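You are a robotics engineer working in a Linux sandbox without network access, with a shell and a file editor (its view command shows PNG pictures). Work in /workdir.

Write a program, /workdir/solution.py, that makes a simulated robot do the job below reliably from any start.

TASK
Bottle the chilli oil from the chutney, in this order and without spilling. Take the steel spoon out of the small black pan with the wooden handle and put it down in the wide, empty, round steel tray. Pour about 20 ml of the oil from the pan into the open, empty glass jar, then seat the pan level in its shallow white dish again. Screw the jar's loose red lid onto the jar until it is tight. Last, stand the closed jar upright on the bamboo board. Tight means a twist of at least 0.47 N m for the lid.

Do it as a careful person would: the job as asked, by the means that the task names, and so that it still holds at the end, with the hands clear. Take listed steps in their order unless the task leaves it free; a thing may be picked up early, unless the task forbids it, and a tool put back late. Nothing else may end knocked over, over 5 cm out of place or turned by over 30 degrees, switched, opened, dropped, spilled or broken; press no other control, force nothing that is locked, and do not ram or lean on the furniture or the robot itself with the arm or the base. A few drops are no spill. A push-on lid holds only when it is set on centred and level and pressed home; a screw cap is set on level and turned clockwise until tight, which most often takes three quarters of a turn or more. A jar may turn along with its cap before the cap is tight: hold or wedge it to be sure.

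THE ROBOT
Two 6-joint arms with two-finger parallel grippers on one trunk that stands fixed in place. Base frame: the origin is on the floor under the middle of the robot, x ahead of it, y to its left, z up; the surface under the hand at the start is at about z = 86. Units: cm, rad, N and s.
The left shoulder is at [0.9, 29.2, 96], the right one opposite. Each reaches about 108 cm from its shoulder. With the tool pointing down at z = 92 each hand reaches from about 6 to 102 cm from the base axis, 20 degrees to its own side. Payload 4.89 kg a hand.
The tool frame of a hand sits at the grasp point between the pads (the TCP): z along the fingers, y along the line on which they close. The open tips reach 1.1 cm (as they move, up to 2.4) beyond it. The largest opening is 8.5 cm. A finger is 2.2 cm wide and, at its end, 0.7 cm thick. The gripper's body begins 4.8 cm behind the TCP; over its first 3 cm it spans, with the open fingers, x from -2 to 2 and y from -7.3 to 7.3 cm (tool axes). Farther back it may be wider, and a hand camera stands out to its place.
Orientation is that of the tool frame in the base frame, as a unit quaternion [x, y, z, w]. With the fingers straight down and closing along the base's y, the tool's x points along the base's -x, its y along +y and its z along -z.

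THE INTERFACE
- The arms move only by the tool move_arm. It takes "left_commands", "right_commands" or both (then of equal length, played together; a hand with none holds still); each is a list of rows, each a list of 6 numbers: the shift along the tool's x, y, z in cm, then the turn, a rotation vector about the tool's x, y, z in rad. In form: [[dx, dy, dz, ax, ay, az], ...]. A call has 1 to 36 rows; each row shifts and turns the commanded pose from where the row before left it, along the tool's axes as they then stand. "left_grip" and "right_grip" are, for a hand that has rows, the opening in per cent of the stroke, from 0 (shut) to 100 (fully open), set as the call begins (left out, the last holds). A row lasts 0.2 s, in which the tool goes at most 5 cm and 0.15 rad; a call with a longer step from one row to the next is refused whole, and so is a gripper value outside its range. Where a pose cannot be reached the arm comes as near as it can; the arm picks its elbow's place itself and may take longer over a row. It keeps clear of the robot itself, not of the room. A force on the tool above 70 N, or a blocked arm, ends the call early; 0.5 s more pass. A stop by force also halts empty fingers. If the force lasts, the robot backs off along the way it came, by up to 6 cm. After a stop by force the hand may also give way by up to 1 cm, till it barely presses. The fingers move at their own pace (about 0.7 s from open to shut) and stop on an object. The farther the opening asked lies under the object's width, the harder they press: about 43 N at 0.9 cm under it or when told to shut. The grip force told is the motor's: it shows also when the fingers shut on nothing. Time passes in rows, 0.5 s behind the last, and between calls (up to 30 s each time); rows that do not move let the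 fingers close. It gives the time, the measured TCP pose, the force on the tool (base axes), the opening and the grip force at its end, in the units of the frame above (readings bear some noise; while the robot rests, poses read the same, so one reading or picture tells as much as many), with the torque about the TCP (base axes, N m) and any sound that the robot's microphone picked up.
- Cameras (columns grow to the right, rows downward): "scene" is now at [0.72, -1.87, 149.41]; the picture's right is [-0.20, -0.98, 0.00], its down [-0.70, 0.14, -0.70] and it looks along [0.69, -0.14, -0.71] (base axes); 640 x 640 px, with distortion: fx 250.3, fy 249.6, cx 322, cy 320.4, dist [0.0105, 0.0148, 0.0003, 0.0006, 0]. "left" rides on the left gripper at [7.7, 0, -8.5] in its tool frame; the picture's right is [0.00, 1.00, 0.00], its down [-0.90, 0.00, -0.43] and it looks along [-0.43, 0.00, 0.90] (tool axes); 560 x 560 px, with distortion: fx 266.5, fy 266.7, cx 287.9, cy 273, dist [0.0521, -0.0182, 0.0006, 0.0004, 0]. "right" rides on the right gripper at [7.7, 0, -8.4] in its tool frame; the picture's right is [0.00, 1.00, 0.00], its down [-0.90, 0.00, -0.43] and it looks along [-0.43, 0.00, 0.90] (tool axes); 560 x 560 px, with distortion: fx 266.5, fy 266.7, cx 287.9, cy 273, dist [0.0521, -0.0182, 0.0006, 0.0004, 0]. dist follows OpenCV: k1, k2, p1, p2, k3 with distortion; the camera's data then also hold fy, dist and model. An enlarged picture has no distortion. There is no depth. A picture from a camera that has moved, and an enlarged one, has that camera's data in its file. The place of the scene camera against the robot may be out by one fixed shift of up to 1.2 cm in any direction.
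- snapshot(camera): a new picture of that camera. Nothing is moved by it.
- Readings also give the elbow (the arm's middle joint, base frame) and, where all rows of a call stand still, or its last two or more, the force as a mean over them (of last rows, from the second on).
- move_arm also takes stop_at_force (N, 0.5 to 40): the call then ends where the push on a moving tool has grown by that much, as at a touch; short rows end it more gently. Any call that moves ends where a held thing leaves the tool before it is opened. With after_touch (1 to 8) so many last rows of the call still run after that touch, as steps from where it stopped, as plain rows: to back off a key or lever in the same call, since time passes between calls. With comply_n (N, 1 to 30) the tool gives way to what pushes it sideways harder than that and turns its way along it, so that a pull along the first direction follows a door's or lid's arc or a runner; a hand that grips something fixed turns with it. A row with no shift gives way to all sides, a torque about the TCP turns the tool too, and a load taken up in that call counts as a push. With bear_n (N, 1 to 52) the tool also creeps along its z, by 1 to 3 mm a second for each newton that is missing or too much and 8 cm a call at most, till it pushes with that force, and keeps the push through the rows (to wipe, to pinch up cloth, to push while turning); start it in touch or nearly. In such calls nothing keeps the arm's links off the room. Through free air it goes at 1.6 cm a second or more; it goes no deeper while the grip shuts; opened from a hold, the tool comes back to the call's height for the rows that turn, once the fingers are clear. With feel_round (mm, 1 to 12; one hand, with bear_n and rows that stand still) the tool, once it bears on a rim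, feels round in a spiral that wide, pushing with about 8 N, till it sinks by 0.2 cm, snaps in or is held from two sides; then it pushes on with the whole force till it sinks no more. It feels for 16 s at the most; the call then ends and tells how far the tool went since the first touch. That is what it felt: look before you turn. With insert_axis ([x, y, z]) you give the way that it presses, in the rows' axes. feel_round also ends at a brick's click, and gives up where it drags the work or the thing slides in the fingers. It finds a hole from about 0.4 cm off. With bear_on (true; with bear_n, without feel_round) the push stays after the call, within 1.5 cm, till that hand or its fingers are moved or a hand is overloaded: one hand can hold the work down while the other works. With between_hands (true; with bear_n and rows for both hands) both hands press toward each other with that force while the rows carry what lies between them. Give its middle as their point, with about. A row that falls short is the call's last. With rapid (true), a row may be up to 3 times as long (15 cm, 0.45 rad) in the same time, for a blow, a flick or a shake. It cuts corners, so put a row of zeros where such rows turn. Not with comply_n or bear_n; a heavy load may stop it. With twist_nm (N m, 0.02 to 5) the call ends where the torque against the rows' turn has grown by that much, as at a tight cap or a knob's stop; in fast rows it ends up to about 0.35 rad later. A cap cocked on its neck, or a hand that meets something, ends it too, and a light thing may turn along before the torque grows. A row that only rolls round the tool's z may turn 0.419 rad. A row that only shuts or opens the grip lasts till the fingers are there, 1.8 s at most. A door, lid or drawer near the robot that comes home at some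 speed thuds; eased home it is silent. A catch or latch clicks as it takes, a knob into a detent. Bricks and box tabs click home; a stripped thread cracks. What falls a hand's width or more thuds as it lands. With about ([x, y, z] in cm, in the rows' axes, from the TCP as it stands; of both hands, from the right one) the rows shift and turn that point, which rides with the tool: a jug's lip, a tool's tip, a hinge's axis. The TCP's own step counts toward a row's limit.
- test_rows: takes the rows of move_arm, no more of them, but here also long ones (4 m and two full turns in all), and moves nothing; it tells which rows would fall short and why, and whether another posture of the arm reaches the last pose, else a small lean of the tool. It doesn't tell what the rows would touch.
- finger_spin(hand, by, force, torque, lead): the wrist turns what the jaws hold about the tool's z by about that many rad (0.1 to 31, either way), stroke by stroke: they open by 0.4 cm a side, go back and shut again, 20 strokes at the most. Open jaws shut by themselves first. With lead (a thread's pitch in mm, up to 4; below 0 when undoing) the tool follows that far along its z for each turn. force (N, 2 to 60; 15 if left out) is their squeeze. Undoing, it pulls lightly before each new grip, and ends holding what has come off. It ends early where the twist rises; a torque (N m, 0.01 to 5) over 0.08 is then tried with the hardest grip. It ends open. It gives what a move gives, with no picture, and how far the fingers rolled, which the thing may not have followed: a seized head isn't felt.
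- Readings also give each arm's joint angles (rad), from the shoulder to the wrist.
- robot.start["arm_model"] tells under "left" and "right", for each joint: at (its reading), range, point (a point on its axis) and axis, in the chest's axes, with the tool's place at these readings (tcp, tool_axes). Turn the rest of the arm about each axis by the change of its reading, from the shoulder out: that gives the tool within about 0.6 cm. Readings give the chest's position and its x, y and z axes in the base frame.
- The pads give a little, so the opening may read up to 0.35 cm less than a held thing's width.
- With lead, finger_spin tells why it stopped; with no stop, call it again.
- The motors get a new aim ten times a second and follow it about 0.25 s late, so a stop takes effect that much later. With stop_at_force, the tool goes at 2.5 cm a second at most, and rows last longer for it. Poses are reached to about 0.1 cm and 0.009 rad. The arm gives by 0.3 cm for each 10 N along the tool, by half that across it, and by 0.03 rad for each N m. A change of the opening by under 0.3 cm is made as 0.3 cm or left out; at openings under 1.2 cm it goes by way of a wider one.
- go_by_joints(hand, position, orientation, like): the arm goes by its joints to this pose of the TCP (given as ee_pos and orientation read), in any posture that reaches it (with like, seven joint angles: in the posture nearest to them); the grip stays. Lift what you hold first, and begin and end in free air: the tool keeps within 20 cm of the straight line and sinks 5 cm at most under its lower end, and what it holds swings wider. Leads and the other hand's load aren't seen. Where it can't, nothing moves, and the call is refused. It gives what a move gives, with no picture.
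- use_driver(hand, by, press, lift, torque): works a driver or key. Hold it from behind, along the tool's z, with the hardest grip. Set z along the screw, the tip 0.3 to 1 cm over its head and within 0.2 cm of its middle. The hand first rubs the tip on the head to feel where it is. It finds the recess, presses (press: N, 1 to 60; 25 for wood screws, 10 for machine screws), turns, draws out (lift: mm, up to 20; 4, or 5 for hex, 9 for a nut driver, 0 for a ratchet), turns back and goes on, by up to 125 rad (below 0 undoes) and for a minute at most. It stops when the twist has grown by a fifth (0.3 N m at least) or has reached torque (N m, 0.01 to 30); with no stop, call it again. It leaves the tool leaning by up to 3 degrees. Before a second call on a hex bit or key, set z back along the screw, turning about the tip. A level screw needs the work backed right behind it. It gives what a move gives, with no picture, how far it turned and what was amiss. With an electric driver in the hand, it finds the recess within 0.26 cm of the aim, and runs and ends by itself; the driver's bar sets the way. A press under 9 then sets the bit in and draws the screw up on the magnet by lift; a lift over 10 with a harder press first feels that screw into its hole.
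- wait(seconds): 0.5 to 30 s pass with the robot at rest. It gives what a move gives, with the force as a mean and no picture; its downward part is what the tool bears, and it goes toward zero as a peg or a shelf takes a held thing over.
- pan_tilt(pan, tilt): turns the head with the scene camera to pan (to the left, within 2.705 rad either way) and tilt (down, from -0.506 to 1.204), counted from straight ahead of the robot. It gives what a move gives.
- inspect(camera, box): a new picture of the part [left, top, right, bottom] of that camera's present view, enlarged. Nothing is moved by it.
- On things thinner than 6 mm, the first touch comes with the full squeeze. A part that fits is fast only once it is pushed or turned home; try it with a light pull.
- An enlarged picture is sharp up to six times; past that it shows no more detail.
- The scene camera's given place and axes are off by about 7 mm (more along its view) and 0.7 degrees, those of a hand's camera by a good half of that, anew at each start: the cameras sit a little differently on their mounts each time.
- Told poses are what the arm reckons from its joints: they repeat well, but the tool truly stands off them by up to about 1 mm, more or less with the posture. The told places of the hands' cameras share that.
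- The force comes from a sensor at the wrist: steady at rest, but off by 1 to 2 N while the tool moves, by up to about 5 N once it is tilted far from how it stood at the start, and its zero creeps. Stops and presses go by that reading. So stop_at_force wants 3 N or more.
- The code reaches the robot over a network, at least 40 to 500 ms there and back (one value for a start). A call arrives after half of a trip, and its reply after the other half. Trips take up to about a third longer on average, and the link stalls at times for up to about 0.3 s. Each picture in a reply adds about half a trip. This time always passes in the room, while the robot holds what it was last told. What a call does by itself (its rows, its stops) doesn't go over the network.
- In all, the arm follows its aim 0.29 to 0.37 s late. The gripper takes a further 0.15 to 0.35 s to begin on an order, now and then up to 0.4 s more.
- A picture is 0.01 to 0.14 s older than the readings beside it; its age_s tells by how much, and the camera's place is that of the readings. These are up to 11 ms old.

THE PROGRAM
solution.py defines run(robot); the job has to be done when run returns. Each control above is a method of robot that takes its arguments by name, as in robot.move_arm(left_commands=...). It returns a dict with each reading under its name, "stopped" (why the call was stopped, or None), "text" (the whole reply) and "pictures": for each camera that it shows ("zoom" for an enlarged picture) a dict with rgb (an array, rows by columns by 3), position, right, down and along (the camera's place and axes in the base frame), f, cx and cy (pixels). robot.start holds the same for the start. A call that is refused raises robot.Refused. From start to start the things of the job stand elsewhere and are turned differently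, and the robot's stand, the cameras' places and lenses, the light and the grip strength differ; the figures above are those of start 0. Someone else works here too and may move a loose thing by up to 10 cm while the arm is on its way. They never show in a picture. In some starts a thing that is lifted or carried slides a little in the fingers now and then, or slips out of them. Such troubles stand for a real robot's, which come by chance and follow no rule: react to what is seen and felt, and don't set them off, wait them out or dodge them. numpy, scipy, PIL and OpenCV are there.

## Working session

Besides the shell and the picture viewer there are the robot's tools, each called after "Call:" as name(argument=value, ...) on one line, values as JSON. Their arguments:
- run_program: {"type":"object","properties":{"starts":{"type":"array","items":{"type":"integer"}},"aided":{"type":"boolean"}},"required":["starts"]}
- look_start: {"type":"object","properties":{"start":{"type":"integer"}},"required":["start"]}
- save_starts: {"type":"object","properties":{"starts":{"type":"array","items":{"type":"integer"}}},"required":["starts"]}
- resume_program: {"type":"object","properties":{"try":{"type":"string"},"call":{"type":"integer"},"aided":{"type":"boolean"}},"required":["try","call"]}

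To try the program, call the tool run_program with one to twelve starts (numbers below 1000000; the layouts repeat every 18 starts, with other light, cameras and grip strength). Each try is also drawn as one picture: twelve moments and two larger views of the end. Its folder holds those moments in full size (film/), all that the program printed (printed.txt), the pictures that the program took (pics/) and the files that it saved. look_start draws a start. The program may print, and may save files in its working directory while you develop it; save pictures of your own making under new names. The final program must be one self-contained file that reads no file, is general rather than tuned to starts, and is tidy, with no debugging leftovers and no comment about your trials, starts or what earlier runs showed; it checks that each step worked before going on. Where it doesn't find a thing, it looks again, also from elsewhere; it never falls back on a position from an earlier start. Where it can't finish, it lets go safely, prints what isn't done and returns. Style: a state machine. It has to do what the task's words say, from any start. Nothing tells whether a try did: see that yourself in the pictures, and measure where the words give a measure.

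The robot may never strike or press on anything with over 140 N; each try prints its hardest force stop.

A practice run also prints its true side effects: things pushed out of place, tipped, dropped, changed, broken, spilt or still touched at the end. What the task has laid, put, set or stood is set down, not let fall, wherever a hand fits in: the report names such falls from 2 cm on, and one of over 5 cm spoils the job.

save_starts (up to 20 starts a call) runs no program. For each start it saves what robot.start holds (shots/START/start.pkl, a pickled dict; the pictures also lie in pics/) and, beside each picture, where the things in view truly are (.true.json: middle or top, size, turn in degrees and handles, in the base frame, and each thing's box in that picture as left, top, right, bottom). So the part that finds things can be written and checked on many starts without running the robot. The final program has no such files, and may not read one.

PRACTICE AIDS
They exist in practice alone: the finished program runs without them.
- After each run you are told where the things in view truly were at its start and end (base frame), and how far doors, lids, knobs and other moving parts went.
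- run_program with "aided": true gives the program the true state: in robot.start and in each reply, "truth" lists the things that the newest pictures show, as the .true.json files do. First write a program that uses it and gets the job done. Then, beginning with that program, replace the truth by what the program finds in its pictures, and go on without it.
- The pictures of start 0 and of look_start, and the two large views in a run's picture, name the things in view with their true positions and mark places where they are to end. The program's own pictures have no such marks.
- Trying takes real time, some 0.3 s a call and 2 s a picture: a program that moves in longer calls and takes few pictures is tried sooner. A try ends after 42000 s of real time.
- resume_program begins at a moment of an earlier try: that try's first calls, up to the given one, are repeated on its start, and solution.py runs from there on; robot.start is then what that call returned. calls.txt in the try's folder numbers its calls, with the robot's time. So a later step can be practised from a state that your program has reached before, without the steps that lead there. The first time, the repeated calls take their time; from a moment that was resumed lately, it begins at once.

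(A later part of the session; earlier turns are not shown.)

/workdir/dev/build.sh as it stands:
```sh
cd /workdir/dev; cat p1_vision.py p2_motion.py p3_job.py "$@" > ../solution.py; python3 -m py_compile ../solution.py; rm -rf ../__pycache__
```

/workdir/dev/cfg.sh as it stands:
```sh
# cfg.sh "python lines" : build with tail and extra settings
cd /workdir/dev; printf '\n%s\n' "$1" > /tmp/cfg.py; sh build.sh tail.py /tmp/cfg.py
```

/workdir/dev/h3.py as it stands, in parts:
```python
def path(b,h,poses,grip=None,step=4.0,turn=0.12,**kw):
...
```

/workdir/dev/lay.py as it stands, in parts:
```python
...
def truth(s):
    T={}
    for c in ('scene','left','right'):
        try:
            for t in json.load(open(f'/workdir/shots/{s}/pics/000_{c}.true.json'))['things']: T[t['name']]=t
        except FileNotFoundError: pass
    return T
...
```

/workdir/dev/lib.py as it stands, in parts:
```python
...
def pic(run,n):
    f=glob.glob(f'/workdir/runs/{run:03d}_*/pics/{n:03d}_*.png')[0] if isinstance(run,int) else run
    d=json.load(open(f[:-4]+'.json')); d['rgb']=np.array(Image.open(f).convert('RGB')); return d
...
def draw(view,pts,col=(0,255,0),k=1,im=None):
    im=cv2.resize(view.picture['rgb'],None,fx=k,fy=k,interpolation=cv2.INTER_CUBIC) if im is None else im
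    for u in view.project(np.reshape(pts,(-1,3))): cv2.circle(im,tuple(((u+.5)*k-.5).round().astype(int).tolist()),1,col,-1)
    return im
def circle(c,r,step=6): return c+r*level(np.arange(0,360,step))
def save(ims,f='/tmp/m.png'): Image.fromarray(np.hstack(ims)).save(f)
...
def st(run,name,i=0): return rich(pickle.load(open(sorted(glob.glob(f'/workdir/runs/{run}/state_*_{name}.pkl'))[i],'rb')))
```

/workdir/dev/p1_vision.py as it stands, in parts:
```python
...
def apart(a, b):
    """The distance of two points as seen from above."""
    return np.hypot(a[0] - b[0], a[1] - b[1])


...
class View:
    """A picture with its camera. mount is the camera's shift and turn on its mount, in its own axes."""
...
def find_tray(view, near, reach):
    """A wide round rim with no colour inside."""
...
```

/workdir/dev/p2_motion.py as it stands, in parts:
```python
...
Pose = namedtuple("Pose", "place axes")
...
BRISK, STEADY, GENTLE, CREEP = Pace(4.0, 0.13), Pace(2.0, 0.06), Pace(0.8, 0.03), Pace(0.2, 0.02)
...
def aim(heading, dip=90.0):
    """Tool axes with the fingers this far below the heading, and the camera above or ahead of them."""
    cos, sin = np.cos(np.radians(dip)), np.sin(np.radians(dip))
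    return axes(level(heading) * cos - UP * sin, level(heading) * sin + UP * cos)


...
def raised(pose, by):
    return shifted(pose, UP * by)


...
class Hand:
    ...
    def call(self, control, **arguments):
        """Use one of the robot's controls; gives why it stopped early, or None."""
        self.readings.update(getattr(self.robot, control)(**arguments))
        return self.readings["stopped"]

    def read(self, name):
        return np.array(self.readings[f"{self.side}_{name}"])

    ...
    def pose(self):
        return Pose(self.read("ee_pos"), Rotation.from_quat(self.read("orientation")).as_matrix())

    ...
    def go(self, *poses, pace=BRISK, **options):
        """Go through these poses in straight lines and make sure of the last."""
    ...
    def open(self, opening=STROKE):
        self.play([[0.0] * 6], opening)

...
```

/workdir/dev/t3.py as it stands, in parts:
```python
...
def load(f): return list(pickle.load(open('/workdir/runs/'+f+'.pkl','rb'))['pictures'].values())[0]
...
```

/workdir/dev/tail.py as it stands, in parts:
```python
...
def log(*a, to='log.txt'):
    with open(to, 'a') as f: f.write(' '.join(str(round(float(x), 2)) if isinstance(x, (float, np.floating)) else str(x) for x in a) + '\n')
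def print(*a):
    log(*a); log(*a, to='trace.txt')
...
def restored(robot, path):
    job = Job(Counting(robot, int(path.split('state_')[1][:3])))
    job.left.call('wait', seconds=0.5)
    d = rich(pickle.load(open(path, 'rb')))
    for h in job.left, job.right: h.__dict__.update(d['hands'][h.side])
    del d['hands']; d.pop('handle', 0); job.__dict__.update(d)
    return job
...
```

```bash
cd /workdir/dev; cat > t6.py <<'EOF'
exec(open('lib.py').read())
f=sorted(glob.glob('/workdir/runs/016_start3/pics/*scene.png'))[1]; v=View(pic(f,0)); print(f)
im=draw(v,circle(np.array([107,51,87.6]),9.9),k=2); im=draw(v,circle(np.array([46.2,-32.8,87.6]),9.9),k=2,im=im)
save([im[200:1000]])
EOF
python3 t6.py; for s in 4 10; do grep -A32 -m1 ' set_lid' /workdir/runs/016_start$s/trace.txt | cut -c1-150 | grep -v places | head -26; done
```

```text
/workdir/runs/016_start3/pics/008_scene.png
  248 s  set_lid
       206 253.4 L 18 [46.78  4.68 99.21] F [-0.6  0.1  0.4] Tz 0.03 w 6.11 27.3 
       fit_outline ring 2 [39.29  4.56 93.27] d [-0.1  -0.09  0.  ] tilt 0.0 share 0.97
       fit_outline lid 5 [46.71  4.68 98.74] d [-0.07  0.   -0.02] tilt 0.69 share 0.97
       208 255.1 L 4 [39.38  4.58 98.83] F [ 0.2  0.3 -0.1] Tz 0.01 w 6.11 28.1 
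       fit_outline lid 3 [39.31  4.6  98.35] d [ 0.    0.01 -0.02] tilt 0.0 share 0.85
       210 256.3 L 2 [39.37  4.47 97.24] F [-0.8 -0.7  0.5] Tz 0.01 w 6.11 27.6 
       211 258.3 L 12 [39.36  4.47 96.71] F [ 0.1 -0.4  0.9] Tz 0.01 w 6.11 28.0 stopped in row 6 (left hand): the force on the tool changed by as muc
         the lid did not slip over the jar's neck
  258 s  set_lid
       214 262.4 L 9 [46.99  4.61 99.29] F [-0.3  0.4 -0.3] Tz 0.03 w 6.11 28.2 
       fit_outline ring 2 [39.29  4.58 93.27] d [0.01 0.02 0.  ] tilt 0.0 share 0.97
       fit_outline lid 5 [46.91  4.63 98.73] d [-0.08  0.02 -0.11] tilt 0.57 share 0.97
       216 264.1 L 4 [39.33  4.47 98.88] F [-0.5  0.5 -0.3] Tz 0.01 w 6.11 28.3 
       fit_outline lid 3 [39.23  4.51 98.38] d [-0.01  0.02  0.07] tilt 0.0 share 0.85
       218 265.3 L 2 [39.43  4.59 97.3 ] F [-0.1 -0.4  0.2] Tz 0.02 w 6.11 27.9 
       219 267.9 L 12 [39.39  4.55 95.84] F [-0.1 -0.3  0.8] Tz 0.03 w 6.11 27.9 stopped in row 10 (left hand): the force on the tool changed by as mu
       220 269.2 L 1 [39.39  4.55 95.84] F [-0.4 -0.4  0.5] Tz 0.02 w 7.42 0.0 
  269 s  check_lid
       223 272.6 L 5 [ 47.05   4.64 101.37] F [-0.7 -0.1  0.3] Tz 0.01 w 8.51 0.0 
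       fit_outline lid 3 [39.35  4.57 95.43] d [-0.19 -0.01  0.1 ] tilt 0.0 share 1.0
  273 s  hold_jar
       227 277.6 L 13 [ 35.8   39.92 117.97] F [-0.7 -0.3  0.1] Tz 0.0 w 8.51 0.0 
       229 281.4 R 12 [ 36.71   0.93 102.31] F [-0.4 -1.8  0.5] Tz 0.15 w 8.48 0.1 
       fit_outline cap 2 [39.29  4.8  95.43] d [-0.07 -0.02  0.  ] tilt 0.0 share 0.63
       fit_outline cap 3 [39.22  4.71 95.56] d [-0.07 -0.09  0.14] tilt 0.0 share 0.64
  295 s  set_lid
       205 302.1 L 22 [61.32 -2.79 99.27] F [ 0.3 -0.5  0.1] Tz -0.03 w 6.12 35.0 
       fit_outline ring 2 [53.4  -2.95 93.27] d [-0.09  0.03  0.  ] tilt 0.0 share 0.98
       fit_outline lid 5 [61.26 -2.79 98.66] d [-0.06 -0.   -0.16] tilt 0.68 share 0.95
       207 304.5 L 4 [53.4  -2.88 99.01] F [ 0.2 -0.1  0.5] Tz -0.05 w 6.12 35.3 
       fit_outline lid 3 [53.34 -2.9  98.37] d [-0.   -0.02 -0.03] tilt 0.0 share 0.91
       209 306.2 L 2 [53.46 -2.98 97.38] F [ 0.4 -0.3  0.3] Tz 0.0 w 6.12 35.5 
       210 308.3 L 12 [53.49 -2.99 96.82] F [0.6 0.  1.6] Tz -0.02 w 6.12 35.7 stopped in row 6 (left hand): the force on the tool changed by as much 
         the lid did not slip over the jar's neck
  308 s  set_lid
       213 313.3 L 9 [61.09 -2.99 99.28] F [ 0.2 -0.2 -0.2] Tz -0.03 w 6.12 35.1 
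       fit_outline ring 2 [53.4  -2.94 93.27] d [-0.    0.02  0.  ] tilt 0.0 share 0.97
       fit_outline lid 5 [61.06 -2.97 98.67] d [-0.03  0.02 -0.16] tilt 0.35 share 0.97
       215 315.4 L 4 [53.43 -2.96 98.85] F [ 0.3 -0.5 -0.3] Tz -0.02 w 6.12 35.7 
       fit_outline lid 3 [53.36 -2.97 98.25] d [-0.04 -0.04  0.01] tilt 0.0 share 0.92
       217 317.2 L 2 [53.43 -2.86 97.47] F [ 0.2 -0.1  0.1] Tz -0.02 w 6.12 34.8 
       218 320.1 L 12 [53.51 -2.88 95.98] F [-0.4 -0.6  1.3] Tz -0.02 w 6.12 35.5 stopped in row 11 (left hand): the force on the tool changed by as m
       219 321.7 L 1 [53.51 -2.89 95.98] F [-0.1 -0.8  0.6] Tz -0.02 w 7.41 0.1 
  322 s  check_lid
       222 325.6 L 5 [ 61.14  -3.03 101.36] F [-0.4  0.3  0. ] Tz -0.01 w 8.5 0.1 
       fit_outline lid 3 [53.45 -2.88 95.42] d [0.05 0.05 0.09] tilt 0.0 share 1.0
  326 s  hold_jar
       226 332.2 L 16 [ 35.96  39.97 117.99] F [ 0.4 -0.8  0. ] Tz -0.03 w 8.5 0.0 
       228 336.0 R 10 [ 49.99  -5.68 102.4 ] F [-3.3  3.5  0.8] Tz -0.65 w 8.5 0.1 
       fit_outline cap 2 [53.46 -2.71 95.42] d [0.01 0.18 0.  ] tilt 0.0 share 0.78
       fit_outline cap 3 [53.4  -2.76 95.55] d [-0.06 -0.06  0.13] tilt 0.0 share 0.78
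```

View /tmp/m.png

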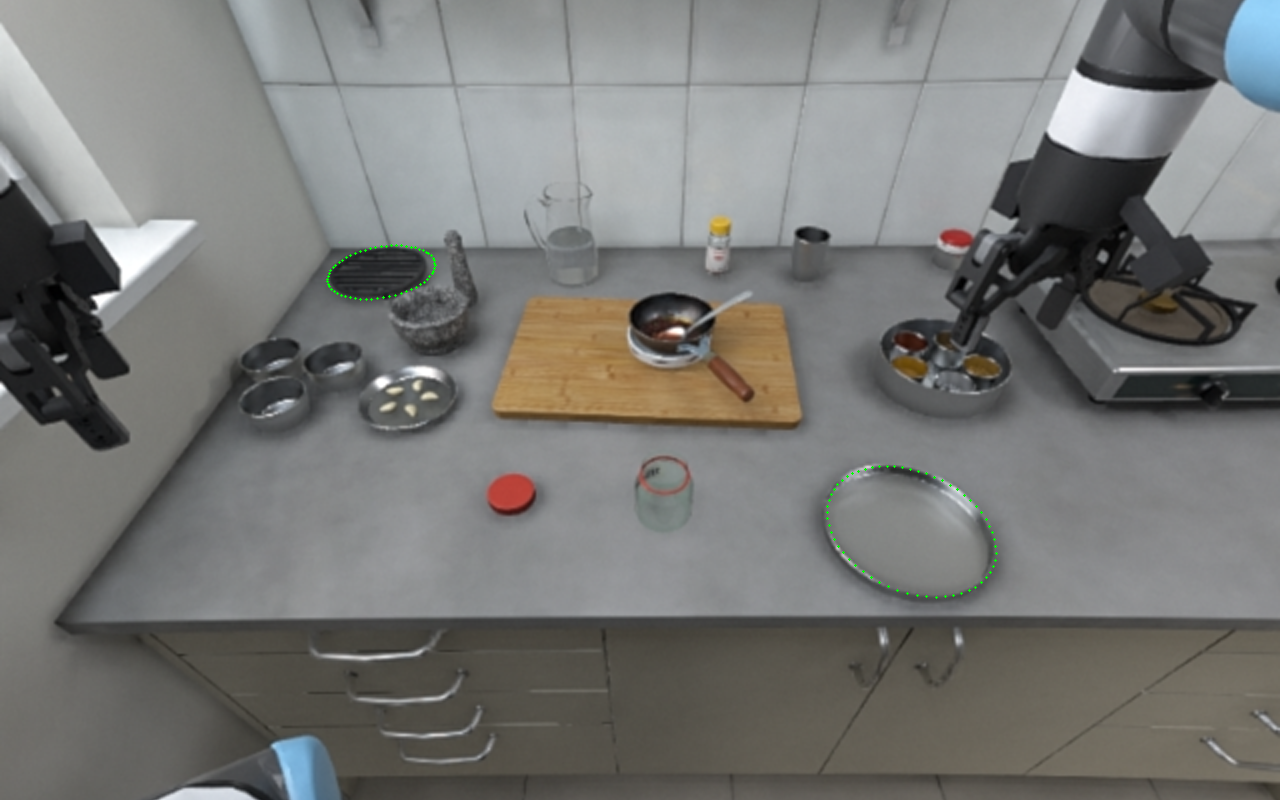

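```bash
cd /workdir/dev; grep -A60 -m1 ' stand_jar' /workdir/runs/016_start8/trace.txt | cut -c1-130 | grep -v places; for s in 4 8 10; do grep -A9 -m1 ' lay_spoon' /workdir/runs/016_start$s/trace.txt | cut -c1-190 | grep -v -E 'outline|lay_sp' | head -6 | sed "s/.*'tray'/tray/"; grep -A1 ' lay_spoon' /workdir/runs/016_start$s/trace.txt | tail -1 | sed "s/.*'tray'/tray/"; done; cat lay.py
```

```text
  334 s  stand_jar
       251 336.4 R 1 [48.22 -9.45 90.39] F [-2.4  2.6 -5.4] Tz -0.54 w 8.51 0.2 
       252 338.1 R 5 [ 41.93 -14.26  92.35] F [-1.6  2.4 -5.6] Tz -0.45 w 8.51 0.0 
       254 341.1 R 11 [ 55.01 -32.08 112.02] F [-0.9  3.3 -4. ] Tz -0.44 w 8.51 0.0 
       255 342.7 L 4 [48.69 -9.03 98.61] F [ 0.6  0.2 -1.8] Tz 0.01 w 6.04 28.1 
       256 344.9 L 20 [56.56 -0.4  99.17] F [0.3 0.4 2.6] Tz 0.01 w 0.0 21.7 stopped in row 7 (left hand): the held thing left the
   TEXT 256 ['t: 344.9', 'stopped in row 7 (left hand): the held thing left the tool; the commanded pose is now the measured one']
         the left hand stopped: stopped in row 7 (left hand): the held thing left the tool; the commanded pose is now the measured
  345 s  stand_jar
  346 s  check_jar
       260 349.7 L 4 [ 52.98  -7.4  103.69] F [ 1.3  0.7 -0.7] Tz 0.01 w 8.47 0.0 
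       fit_outline cap 2 [53.69 -3.22 96.85] d [-0.37 -0.32  0.  ] tilt 0.0 share 0.28
       fit_outline cap 3 [53.67 -3.3  95.36] d [-0.02 -0.08 -1.49] tilt 0.0 share 1.0
       263 351.4 L 4 [ 50.14 -10.15 102.4 ] F [ 0.9  0.2 -0.3] Tz 0.02 w 8.47 0.0 
       fit_outline cap 2 [53.63 -3.36 95.36] d [-0.04 -0.06  0.  ] tilt 0.0 share 1.0
       fit_outline cap 3 [53.63 -3.36 95.28] d [ 0.    0.   -0.07] tilt 0.0 share 1.0
       266 353.2 L 4 [ 50.05 -10.13 107.25] F [ 0.7  0.  -0.4] Tz 0.01 w 8.47 0.0 
       fit_outline cap 2 [53.59 -3.36 95.28] d [-0.03 -0.    0.  ] tilt 0.0 share 1.0
       fit_outline cap 3 [53.59 -3.36 95.39] d [-0.   -0.    0.11] tilt 0.0 share 1.0
       268 354.9 L 4 [53.68 -3.29 98.9 ] F [0.5 0.2 0.5] Tz 0.03 w 8.47 0.1 
       fit_outline cap 2 [53.64 -3.27 95.39] d [-0.21 -0.41  0.  ] tilt 0.0 share 0.5
       fit_outline cap 3 [53.6  -3.37 95.08] d [-0.04 -0.1  -0.31] tilt 0.0 share 1.0
       270 357.2 L 5 [53.59 -3.38 95.58] F [0.4 0.  0.2] Tz 0.03 w 8.47 0.1 
       271 359.4 L 1 [53.58 -3.37 95.61] F [ 0.2  0.5 -0.1] Tz 0.02 w 6.12 27.6 
       272 360.9 L 4 [53.58 -3.38 98.02] F [ 0.   0.1 -0.3] Tz 0.02 w 5.79 1.7 
  361 s  stand_jar
  362 s  check_jar
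       276 365.9 L 5 [ 50.01 -10.25 103.83] F [0.5 0.9 0.4] Tz 0.01 w 8.47 0.0 
       fit_outline cap 2 [53.38 -3.67 96.85] d [ 0.29 -0.31  0.  ] tilt 0.0 share 0.32
       fit_outline cap 3 [53.15 -3.48 95.29] d [-0.23  0.19 -1.56] tilt 0.0 share 1.0
       279 367.5 L 3 [ 49.62 -10.25 107.38] F [1.  0.7 0.4] Tz 0.01 w 8.47 0.2 
       fit_outline cap 2 [53.12 -3.43 95.29] d [-0.03  0.05  0.  ] tilt 0.0 share 1.0
       fit_outline cap 3 [53.12 -3.43 95.4 ] d [-0.  -0.   0.1] tilt 0.0 share 1.0
       281 369.2 L 4 [53.05 -3.46 98.8 ] F [ 0.5  0.3 -0.1] Tz 0.01 w 8.47 0.1 
       fit_outline cap 2 [53.19 -3.35 95.4 ] d [-0.18 -0.42  0.  ] tilt 0.0 share 0.53
       fit_outline cap 3 [53.17 -3.44 95.15] d [-0.02 -0.08 -0.25] tilt 0.0 share 0.99
       283 371.5 L 5 [53.25 -3.44 95.59] F [0.5 0.6 0.4] Tz 0.02 w 8.47 0.0 
       284 373.6 L 1 [53.25 -3.44 95.62] F [0.7 0.3 0.6] Tz 0.02 w 6.12 27.4 
       285 375.1 L 4 [53.13 -3.42 98.15] F [ 0.6  0.3 -1.8] Tz 0.01 w 6.12 27.7 
  375 s  stand_jar
       287 377.6 L 1 [53.13 -3.44 98.58] F [ 0.4  0.4 -2.2] Tz 0.02 w 6.12 27.5 
       288 381.6 L 16 [74.19 19.45 98.6 ] F [ 0.3  0.3 -1.6] Tz 0.01 w 6.12 28.0 
       289 384.0 L 12 [74.22 19.41 97.45] F [0.3 0.8 1.3] Tz 0.01 w 6.12 27.9 stopped in row 9 (left hand): the force on the tool 
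       290 385.5 L 1 [74.22 19.41 97.45] F [1.  0.3 0.1] Tz 0.02 w 8.51 0.0 
  386 s  check_jar
       293 388.9 L 5 [ 70.65  12.57 103.86] F [ 0.5  0.5 -0.2] Tz 0.03 w 8.51 0.0 
       fit_outline cap 2 [74.2  19.42 96.85] d [-0.03  0.01  0.  ] tilt 0.0 share 1.0
       fit_outline cap 3 [74.19 19.41 97.02] d [-0.   -0.02  0.17] tilt 0.0 share 1.0
       296 392.7 L 14 [ 36.04  40.08 117.93] F [1.  0.2 0.4] Tz 0.0 w 8.51 0.1 
The job is done.
tray: [52.2, -35.2, 87.6], 'spoon': [83.1, -10.0, 97.2]} tilt 24.0
       59 78.5 R 24 [ 53.04 -41.31 100.59] F [-0.3 -0.1  0.4] Tz -0.01 w 1.55 16.8 
       61 80.4 R 5 [ 53.75 -41.4   91.57] F [-0.5 -0.4  1.2] Tz -0.01 w 1.55 15.9 
         the tray has moved
tray: [52.8, -34.5, 87.6], 'spoon': [83.1, -10.0, 97.2]} tilt 24.0
       65 84.5 R 8 [ 53.63 -40.51 100.57] F [-0.7 -0.3  0. ] Tz 0.0 w 1.55 16.0 
tray: [52.8, -34.5, 87.6], 'spoon': [83.1, -10.0, 97.2]} tilt 24.0
tray: [49.2, -28.0, 87.6], 'spoon': [83.2, -9.9, 97.2]} tilt 24.0
       62 81.4 R 23 [ 49.9  -34.05 100.44] F [-0.3  0.8  0.4] Tz 0.01 w 1.52 15.4 
       64 83.3 R 5 [ 49.69 -33.64  91.65] F [-0.3  0.7  0.5] Tz 0.02 w 1.52 15.7 
         the tray has moved
tray: [48.5, -26.8, 87.6], 'spoon': [83.2, -9.9, 97.2]} tilt 24.0
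       68 87.5 R 8 [ 49.18 -32.69 100.53] F [-0.1  0.4  0.1] Tz 0.0 w 1.44 15.1 
tray: [48.5, -26.8, 87.6], 'spoon': [83.2, -9.9, 97.2]} tilt 24.0
tray: [51.2, -39.5, 87.6], 'spoon': [83.7, -10.0, 97.3]} tilt 24.0
       75 116.8 R 26 [ 52.01 -45.35 100.52] F [-0.1  0.1  0. ] Tz 0.01 w 1.6 24.4 
       77 119.2 R 5 [ 50.98 -45.26  91.64] F [0.3 0.  1.3] Tz 0.03 w 1.6 20.6 
         the tray has moved
tray: [49.5, -38.0, 87.6], 'spoon': [83.7, -10.0, 97.3]} tilt 24.0
       81 124.3 R 8 [ 50.28 -43.93 100.51] F [0.1 0.2 0.5] Tz 0.02 w 1.56 19.8 
tray: [49.5, -38.0, 87.6], 'spoon': [83.7, -10.0, 97.3]} tilt 24.0
import json,pickle,numpy as np
np.set_printoptions(precision=1,suppress=True)
def truth(s):
    T={}
    for c in ('scene','left','right'):
        try:
            for t in json.load(open(f'/workdir/shots/{s}/pics/000_{c}.true.json'))['things']: T[t['name']]=t
        except FileNotFoundError: pass
    return T
if __name__=='__main__':
  for s in range(18):
    T=truth(s); d=pickle.load(open(f'/workdir/shots/{s}/start.pkl','rb'))
    dish=np.array(T['dish']['top']); h=np.array(T['tempering pan']['handles'][0]); v=dish-h
    sp=np.array(T['steel spoon']['centre'])-dish
    print(s,'dish',dish[:2],'head %.0f'%np.degrees(np.arctan2(v[1],v[0])),'spoon',sp[:2],T['steel spoon']['yaw'],'jar',T['chutney jar']['centre'][:2],T['chutney jar']['yaw'],'lid',T['lid']['centre'][:2],'tray',T['spice tin lid']['centre'][:2],'board',T['bamboo board']['centre'][:2],T['bamboo board']['yaw'],'L',np.array(d['left_ee_pos']),'R',np.array(d['right_ee_pos']),np.array(d['head pan, tilt']))
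```

```bash
cd /workdir/dev; cat >> lib.py <<'EOF'
from lay import truth
def pics_in(run,state,cam):
    """pictures taken by cam during the visits of a state (via calls.txt order of looks)"""
    S=sorted(glob.glob(f'/workdir/runs/{run}/state_*.pkl'),key=lambda f:(int(f.split('state_')[1][:3]),__import__('os').path.getmtime(f)))
    T=[(float(l.split()[0]),l.split()[2]) for l in open(f'/workdir/runs/{run}/log.txt') if len(l.split())==3 and l.split()[1]=='s']+[(1e9,'')]
    out=[]
    for f in sorted(glob.glob(f'/workdir/runs/{run}/pics/*_{cam}.json')):
        out.append(f)
    return out,T
EOF
head -c 600 /workdir/runs/016_start4/pics/010_*.json; echo; ls /workdir/runs/016_start4/pics | grep png | head -30 | tr '\n' ' '; sed -n 1,75p /workdir/runs/016_start4/calls.txt | cut -c1-70 | tail -22
```

```text
000_left.png 000_right.png 000_scene.png 008_scene.png 013_left.png 015_left.png 016_zoom.png 018_left.png 019_zoom.png 022_left.png 023_zoom.png 025_left.png 026_zoom.png 035_right.png 037_right.png 038_zoom.png 040_right.png 041_zoom.png 044_right.png 045_zoom.png 047_right.png 048_zoom.png 055_right.png 059_right.png 071_right.png 073_right.png 078_right.png 080_right.png 085_right.png 096_right.png 54 66.8 s move_arm
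55 68.9 s move_arm
56 71.4 s move_arm
57 73.0 s wait
58 73.0 s test_rows
59 78.5 s move_arm
60 78.6 s snapshot
61 80.4 s move_arm
62 80.5 s snapshot
63 82.2 s wait
64 82.2 s test_rows
65 84.5 s move_arm
66 84.6 s snapshot
67 86.4 s move_arm
68 86.5 s snapshot
69 90.3 s move_arm
70 91.6 s move_arm
71 93.1 s move_arm
72 93.2 s snapshot
73 94.9 s wait
74 95.0 s test_rows
75 98.9 s move_armhead: cannot open '/workdir/runs/016_start4/pics/010_*.json' for reading: No such file or directory
```

```bash
cd /workdir/dev; python3 - <<'EOF'
s=open('lib.py').read(); s=s[:s.index('def pics_in')]; open('lib.py','w').write(s)
EOF
cat > t7.py <<'EOF'
exec(open('lib.py').read())
import os
def cases():
  for r in sorted(glob.glob('/workdir/runs/01[4-9]_*')):
    run=os.path.basename(r); s=int(run.split('start')[1]); T=np.array(truth(s%18)['spice tin lid']['centre']); T[2]=87.6
    try: m=st(run,'take_spoon')['hands']['right']['mount']
    except Exception: continue
    k=0
    for f in sorted(glob.glob(r+'/pics/*_right.json'))[6:]:
        d=json.load(open(f))
        if apart(d['position'],T)<13 and d['along'][2]<-.8 and d['position'][2]<115 and k<3:
            k+=1; yield run,f[-14:-11],View(pic(f[:-4]+'png',0),m),T
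if __name__=='__main__':
  ims=[]
  for run,n,v,T in cases():
    p=find_tray(v,T,14); print(run,n,round(v.place[2]),p is not None and (p-T)[:2])
    if run in('016_start4','016_start8'): ims.append(draw(v,circle(T,9.95)))
  save([np.vstack(ims[i::3]) for i in range(3)])
EOF
python3 t7.py
```

```text
014_start0 066 109 [0.2 0.2]
014_start0 068 100 [0.  1.8]
014_start0 073 110 [0.  0.8]
014_start1 066 109 [ 0.2 -0.2]
014_start1 068 100 [-0.2 -0.2]
014_start1 073 109 [0.  0.2]
014_start2 072 109 [ 0.5 -0.2]
014_start2 075 109 [0.5 0. ]
014_start2 077 100 [0. 1.]
014_start6 074 110 [ 0.2 -0.2]
014_start6 076 101 [0.2 1.5]
014_start6 081 111 [0.2 0.2]
015_start0 066 109 [0.5 0. ]
015_start0 068 100 [0.  1.2]
015_start0 072 109 [0.  0.8]
015_start5 067 110 [0.2 0. ]
015_start5 069 101 [0.  0.5]
015_start5 074 111 [0.2 0.2]
015_start7 066 109 [-0.2  0.2]
015_start7 069 109 [0.2 0.2]
015_start7 071 100 [0.2 0.5]
016_start10 093 109 [ 0.2 -0.2]
016_start10 095 100 [-0.2  1. ]
016_start10 100 109 [0.  0.5]
016_start4 071 109 [ 0.  -0.2]
016_start4 073 100 [-0.2  1.2]
016_start4 078 109 [-0.2  0.8]
016_start8 075 110 [0.2 0.2]
016_start8 077 101 [-0.2  0.5]
016_start8 082 110 [-0.2  0.8]
```

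View /tmp/m.png

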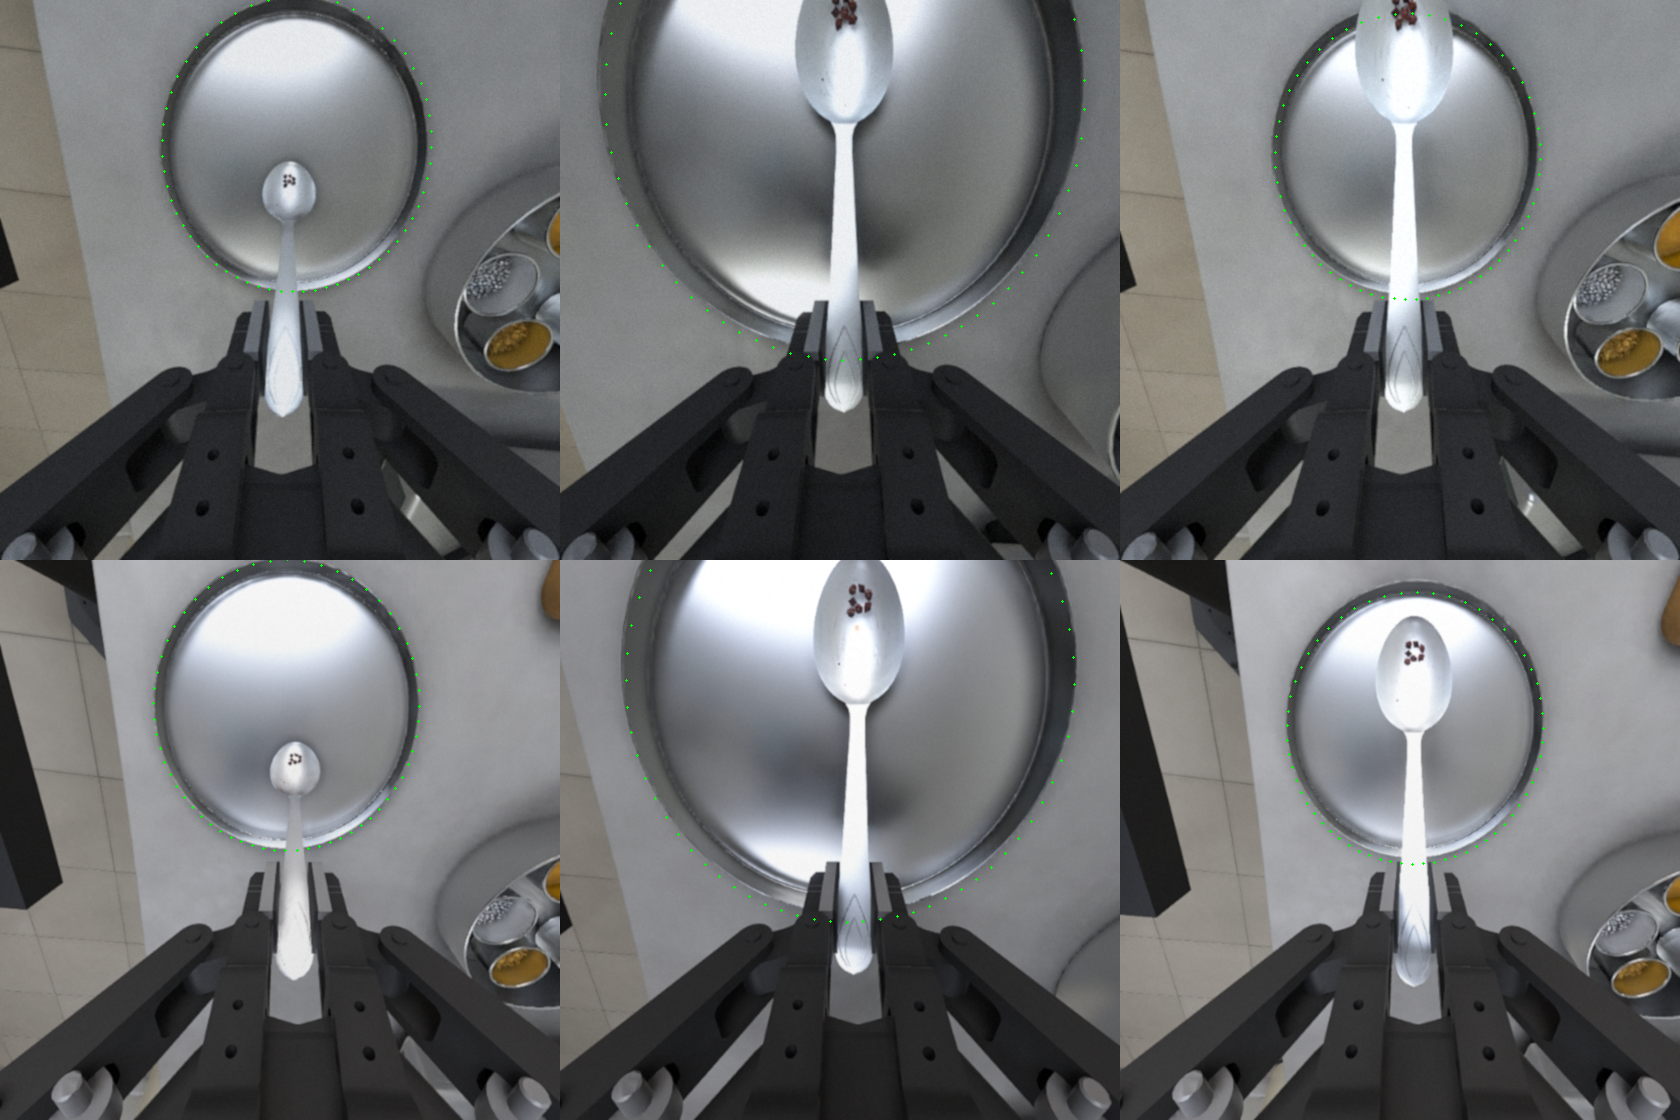

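```bash
cd /workdir/dev; cat > t8.py <<'EOF'
from t7 import *
seen=set(); ims=[]
for run,n,v,T in cases():
    if run in seen: continue
    seen.add(run); im=v.picture['rgb'][:440,190:390].copy(); cv2.putText(im,run[1:],(2,20),0,.6,(0,255,0),2); ims.append(im)
save([np.vstack(ims[i::5]) for i in range(5)])
EOF
python3 t8.py; ls /workdir/runs/016_start4/film
```

```text
00_0s.png
01_22s.png
02_45s.png
03_69s.png
04_90s.png
05_119s.png
06_142s.png
07_178s.png
08_211s.png
09_262s.png
10_310s.png
11_380s.png
```

View /tmp/m.png

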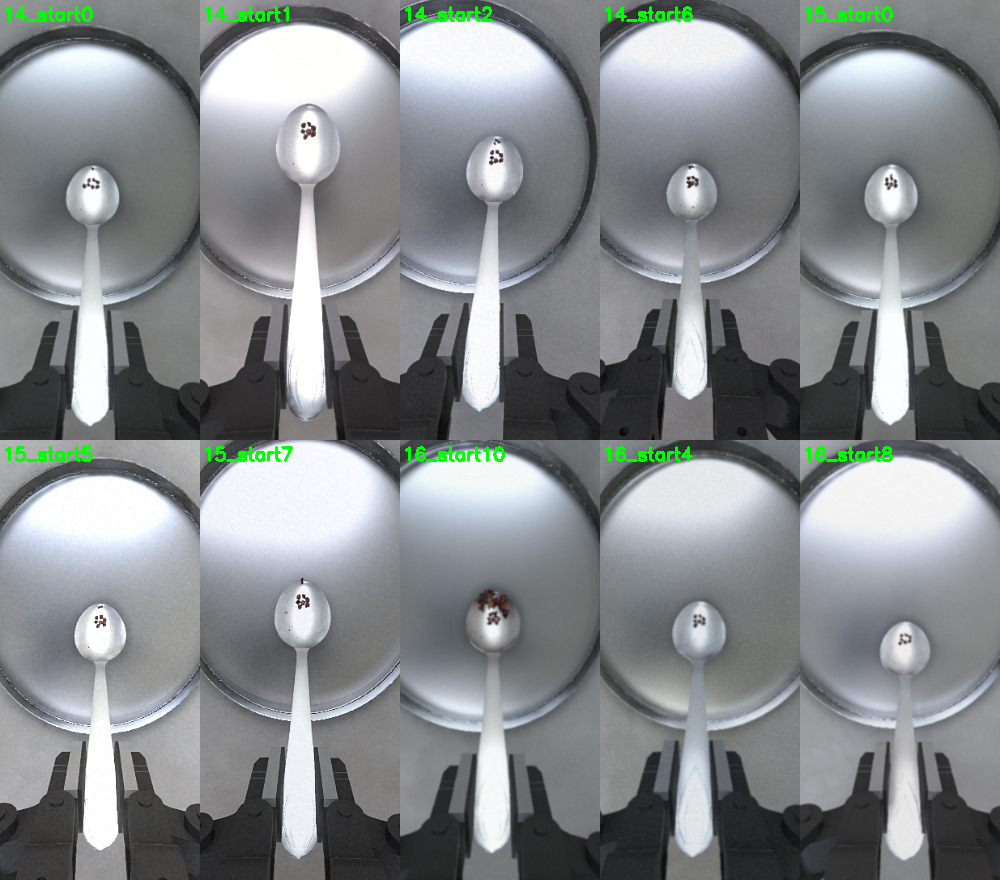

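```bash
cd /workdir/dev; cat > /tmp/x.py <<'EOF'
def run(robot):
    np.set_printoptions(precision=2, suppress=True, linewidth=200)
    job = restored(robot, glob.glob('/workdir/runs/016_start4/state_056*')[0]); h = job.right
    ims = []
    def look(t): 
        im = h.look().picture['rgb'][:440, 190:390].copy(); cv2.putText(im, t, (2, 20), 0, .6, (0, 255, 0), 2); ims.append(im)
    look('shut')
    h.go(raised(h.pose, 3), pace=GENTLE); look('+3')
    h.go(raised(h.pose, 4), pace=GENTLE); look('+7')
    h.call('wait', seconds=3); look('wait3')
    h.go(raised(h.pose, 7), pace=GENTLE); look('+14')
    h.go(Pose(h.pose.place, aim(job.heading, 88)), pace=STEADY); look('turned')
    h.call('wait', seconds=3); look('wait3')
    cv2.imwrite('m.png', np.hstack(ims)[..., ::-1])
EOF
sh cfg.sh "$(cat /tmp/x.py)"; ls /workdir/runs/016_start4/state_05*
```

```text
/workdir/runs/016_start4/state_056_lay_spoon.pkl
```

Call:
resume_program(try="016_start4", call=55)

```text
start 4: the program ran to its end; ended at 86 s after 14 calls; force stops 0; side effects: spoon is still touched; picture: runs/017_start4/film.png
truly, at the start (base frame, cm): steel spoon middle [82.7, -5.1, 93.0], turned -84.0 degrees; spice tin lid middle [53.0, -35.3, 86.8], turned 93.0 degrees; tempering pan middle [76.2, -1.9, 91.7], turned -90.0 degrees; chutney jar middle [39.3, 4.6, 90.4], turned -72.0 degrees; dish top [82.4, 0.3, 88.6], turned -90.0 degrees; bamboo board middle [81.3, 3.5, 86.9], turned -94.0 degrees; lid middle [52.0, 22.0, 86.7], turned -90.0 degrees
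truly, at the end (base frame, cm): steel spoon middle [82.9, -7.5, 105.1], turned -85.0 degrees; spice tin lid middle [53.0, -35.3, 86.8], turned 93.0 degrees; tempering pan middle [76.2, -1.9, 91.7], turned -90.0 degrees; chutney jar middle [39.3, 4.6, 90.4], turned -72.0 degrees; dish top [82.4, 0.3, 88.6], turned -90.0 degrees; bamboo board middle [81.3, 3.5, 86.9], turned -94.0 degrees; flowered dish middle [82.4, 0.3, 89.2], turned -90.0 degrees; lid middle [110.0, -10.0, 95.4], turned -90.0 degrees; chilli flakes jar middle [110.0, -10.0, 91.0], turned -90.0 degrees; turmeric cup middle [74.2, -36.1, 88.2], turned -90.0 degrees; chilli flakes cup middle [80.6, -38.2, 88.2], turned -90.0 degrees; steel oil cup middle [108.0, -27.0, 90.3], turned -90.0 degrees; lid middle [52.0, 22.0, 86.7], turned -90.0 degrees; round spice tin middle [76.0, -41.5, 88.6], turned -90.0 degrees; rock salt cup middle [70.3, -41.5, 88.2], turned -90.0 degrees; cumin seeds cup middle [80.6, -44.9, 88.2], turned -90.0 degrees
```

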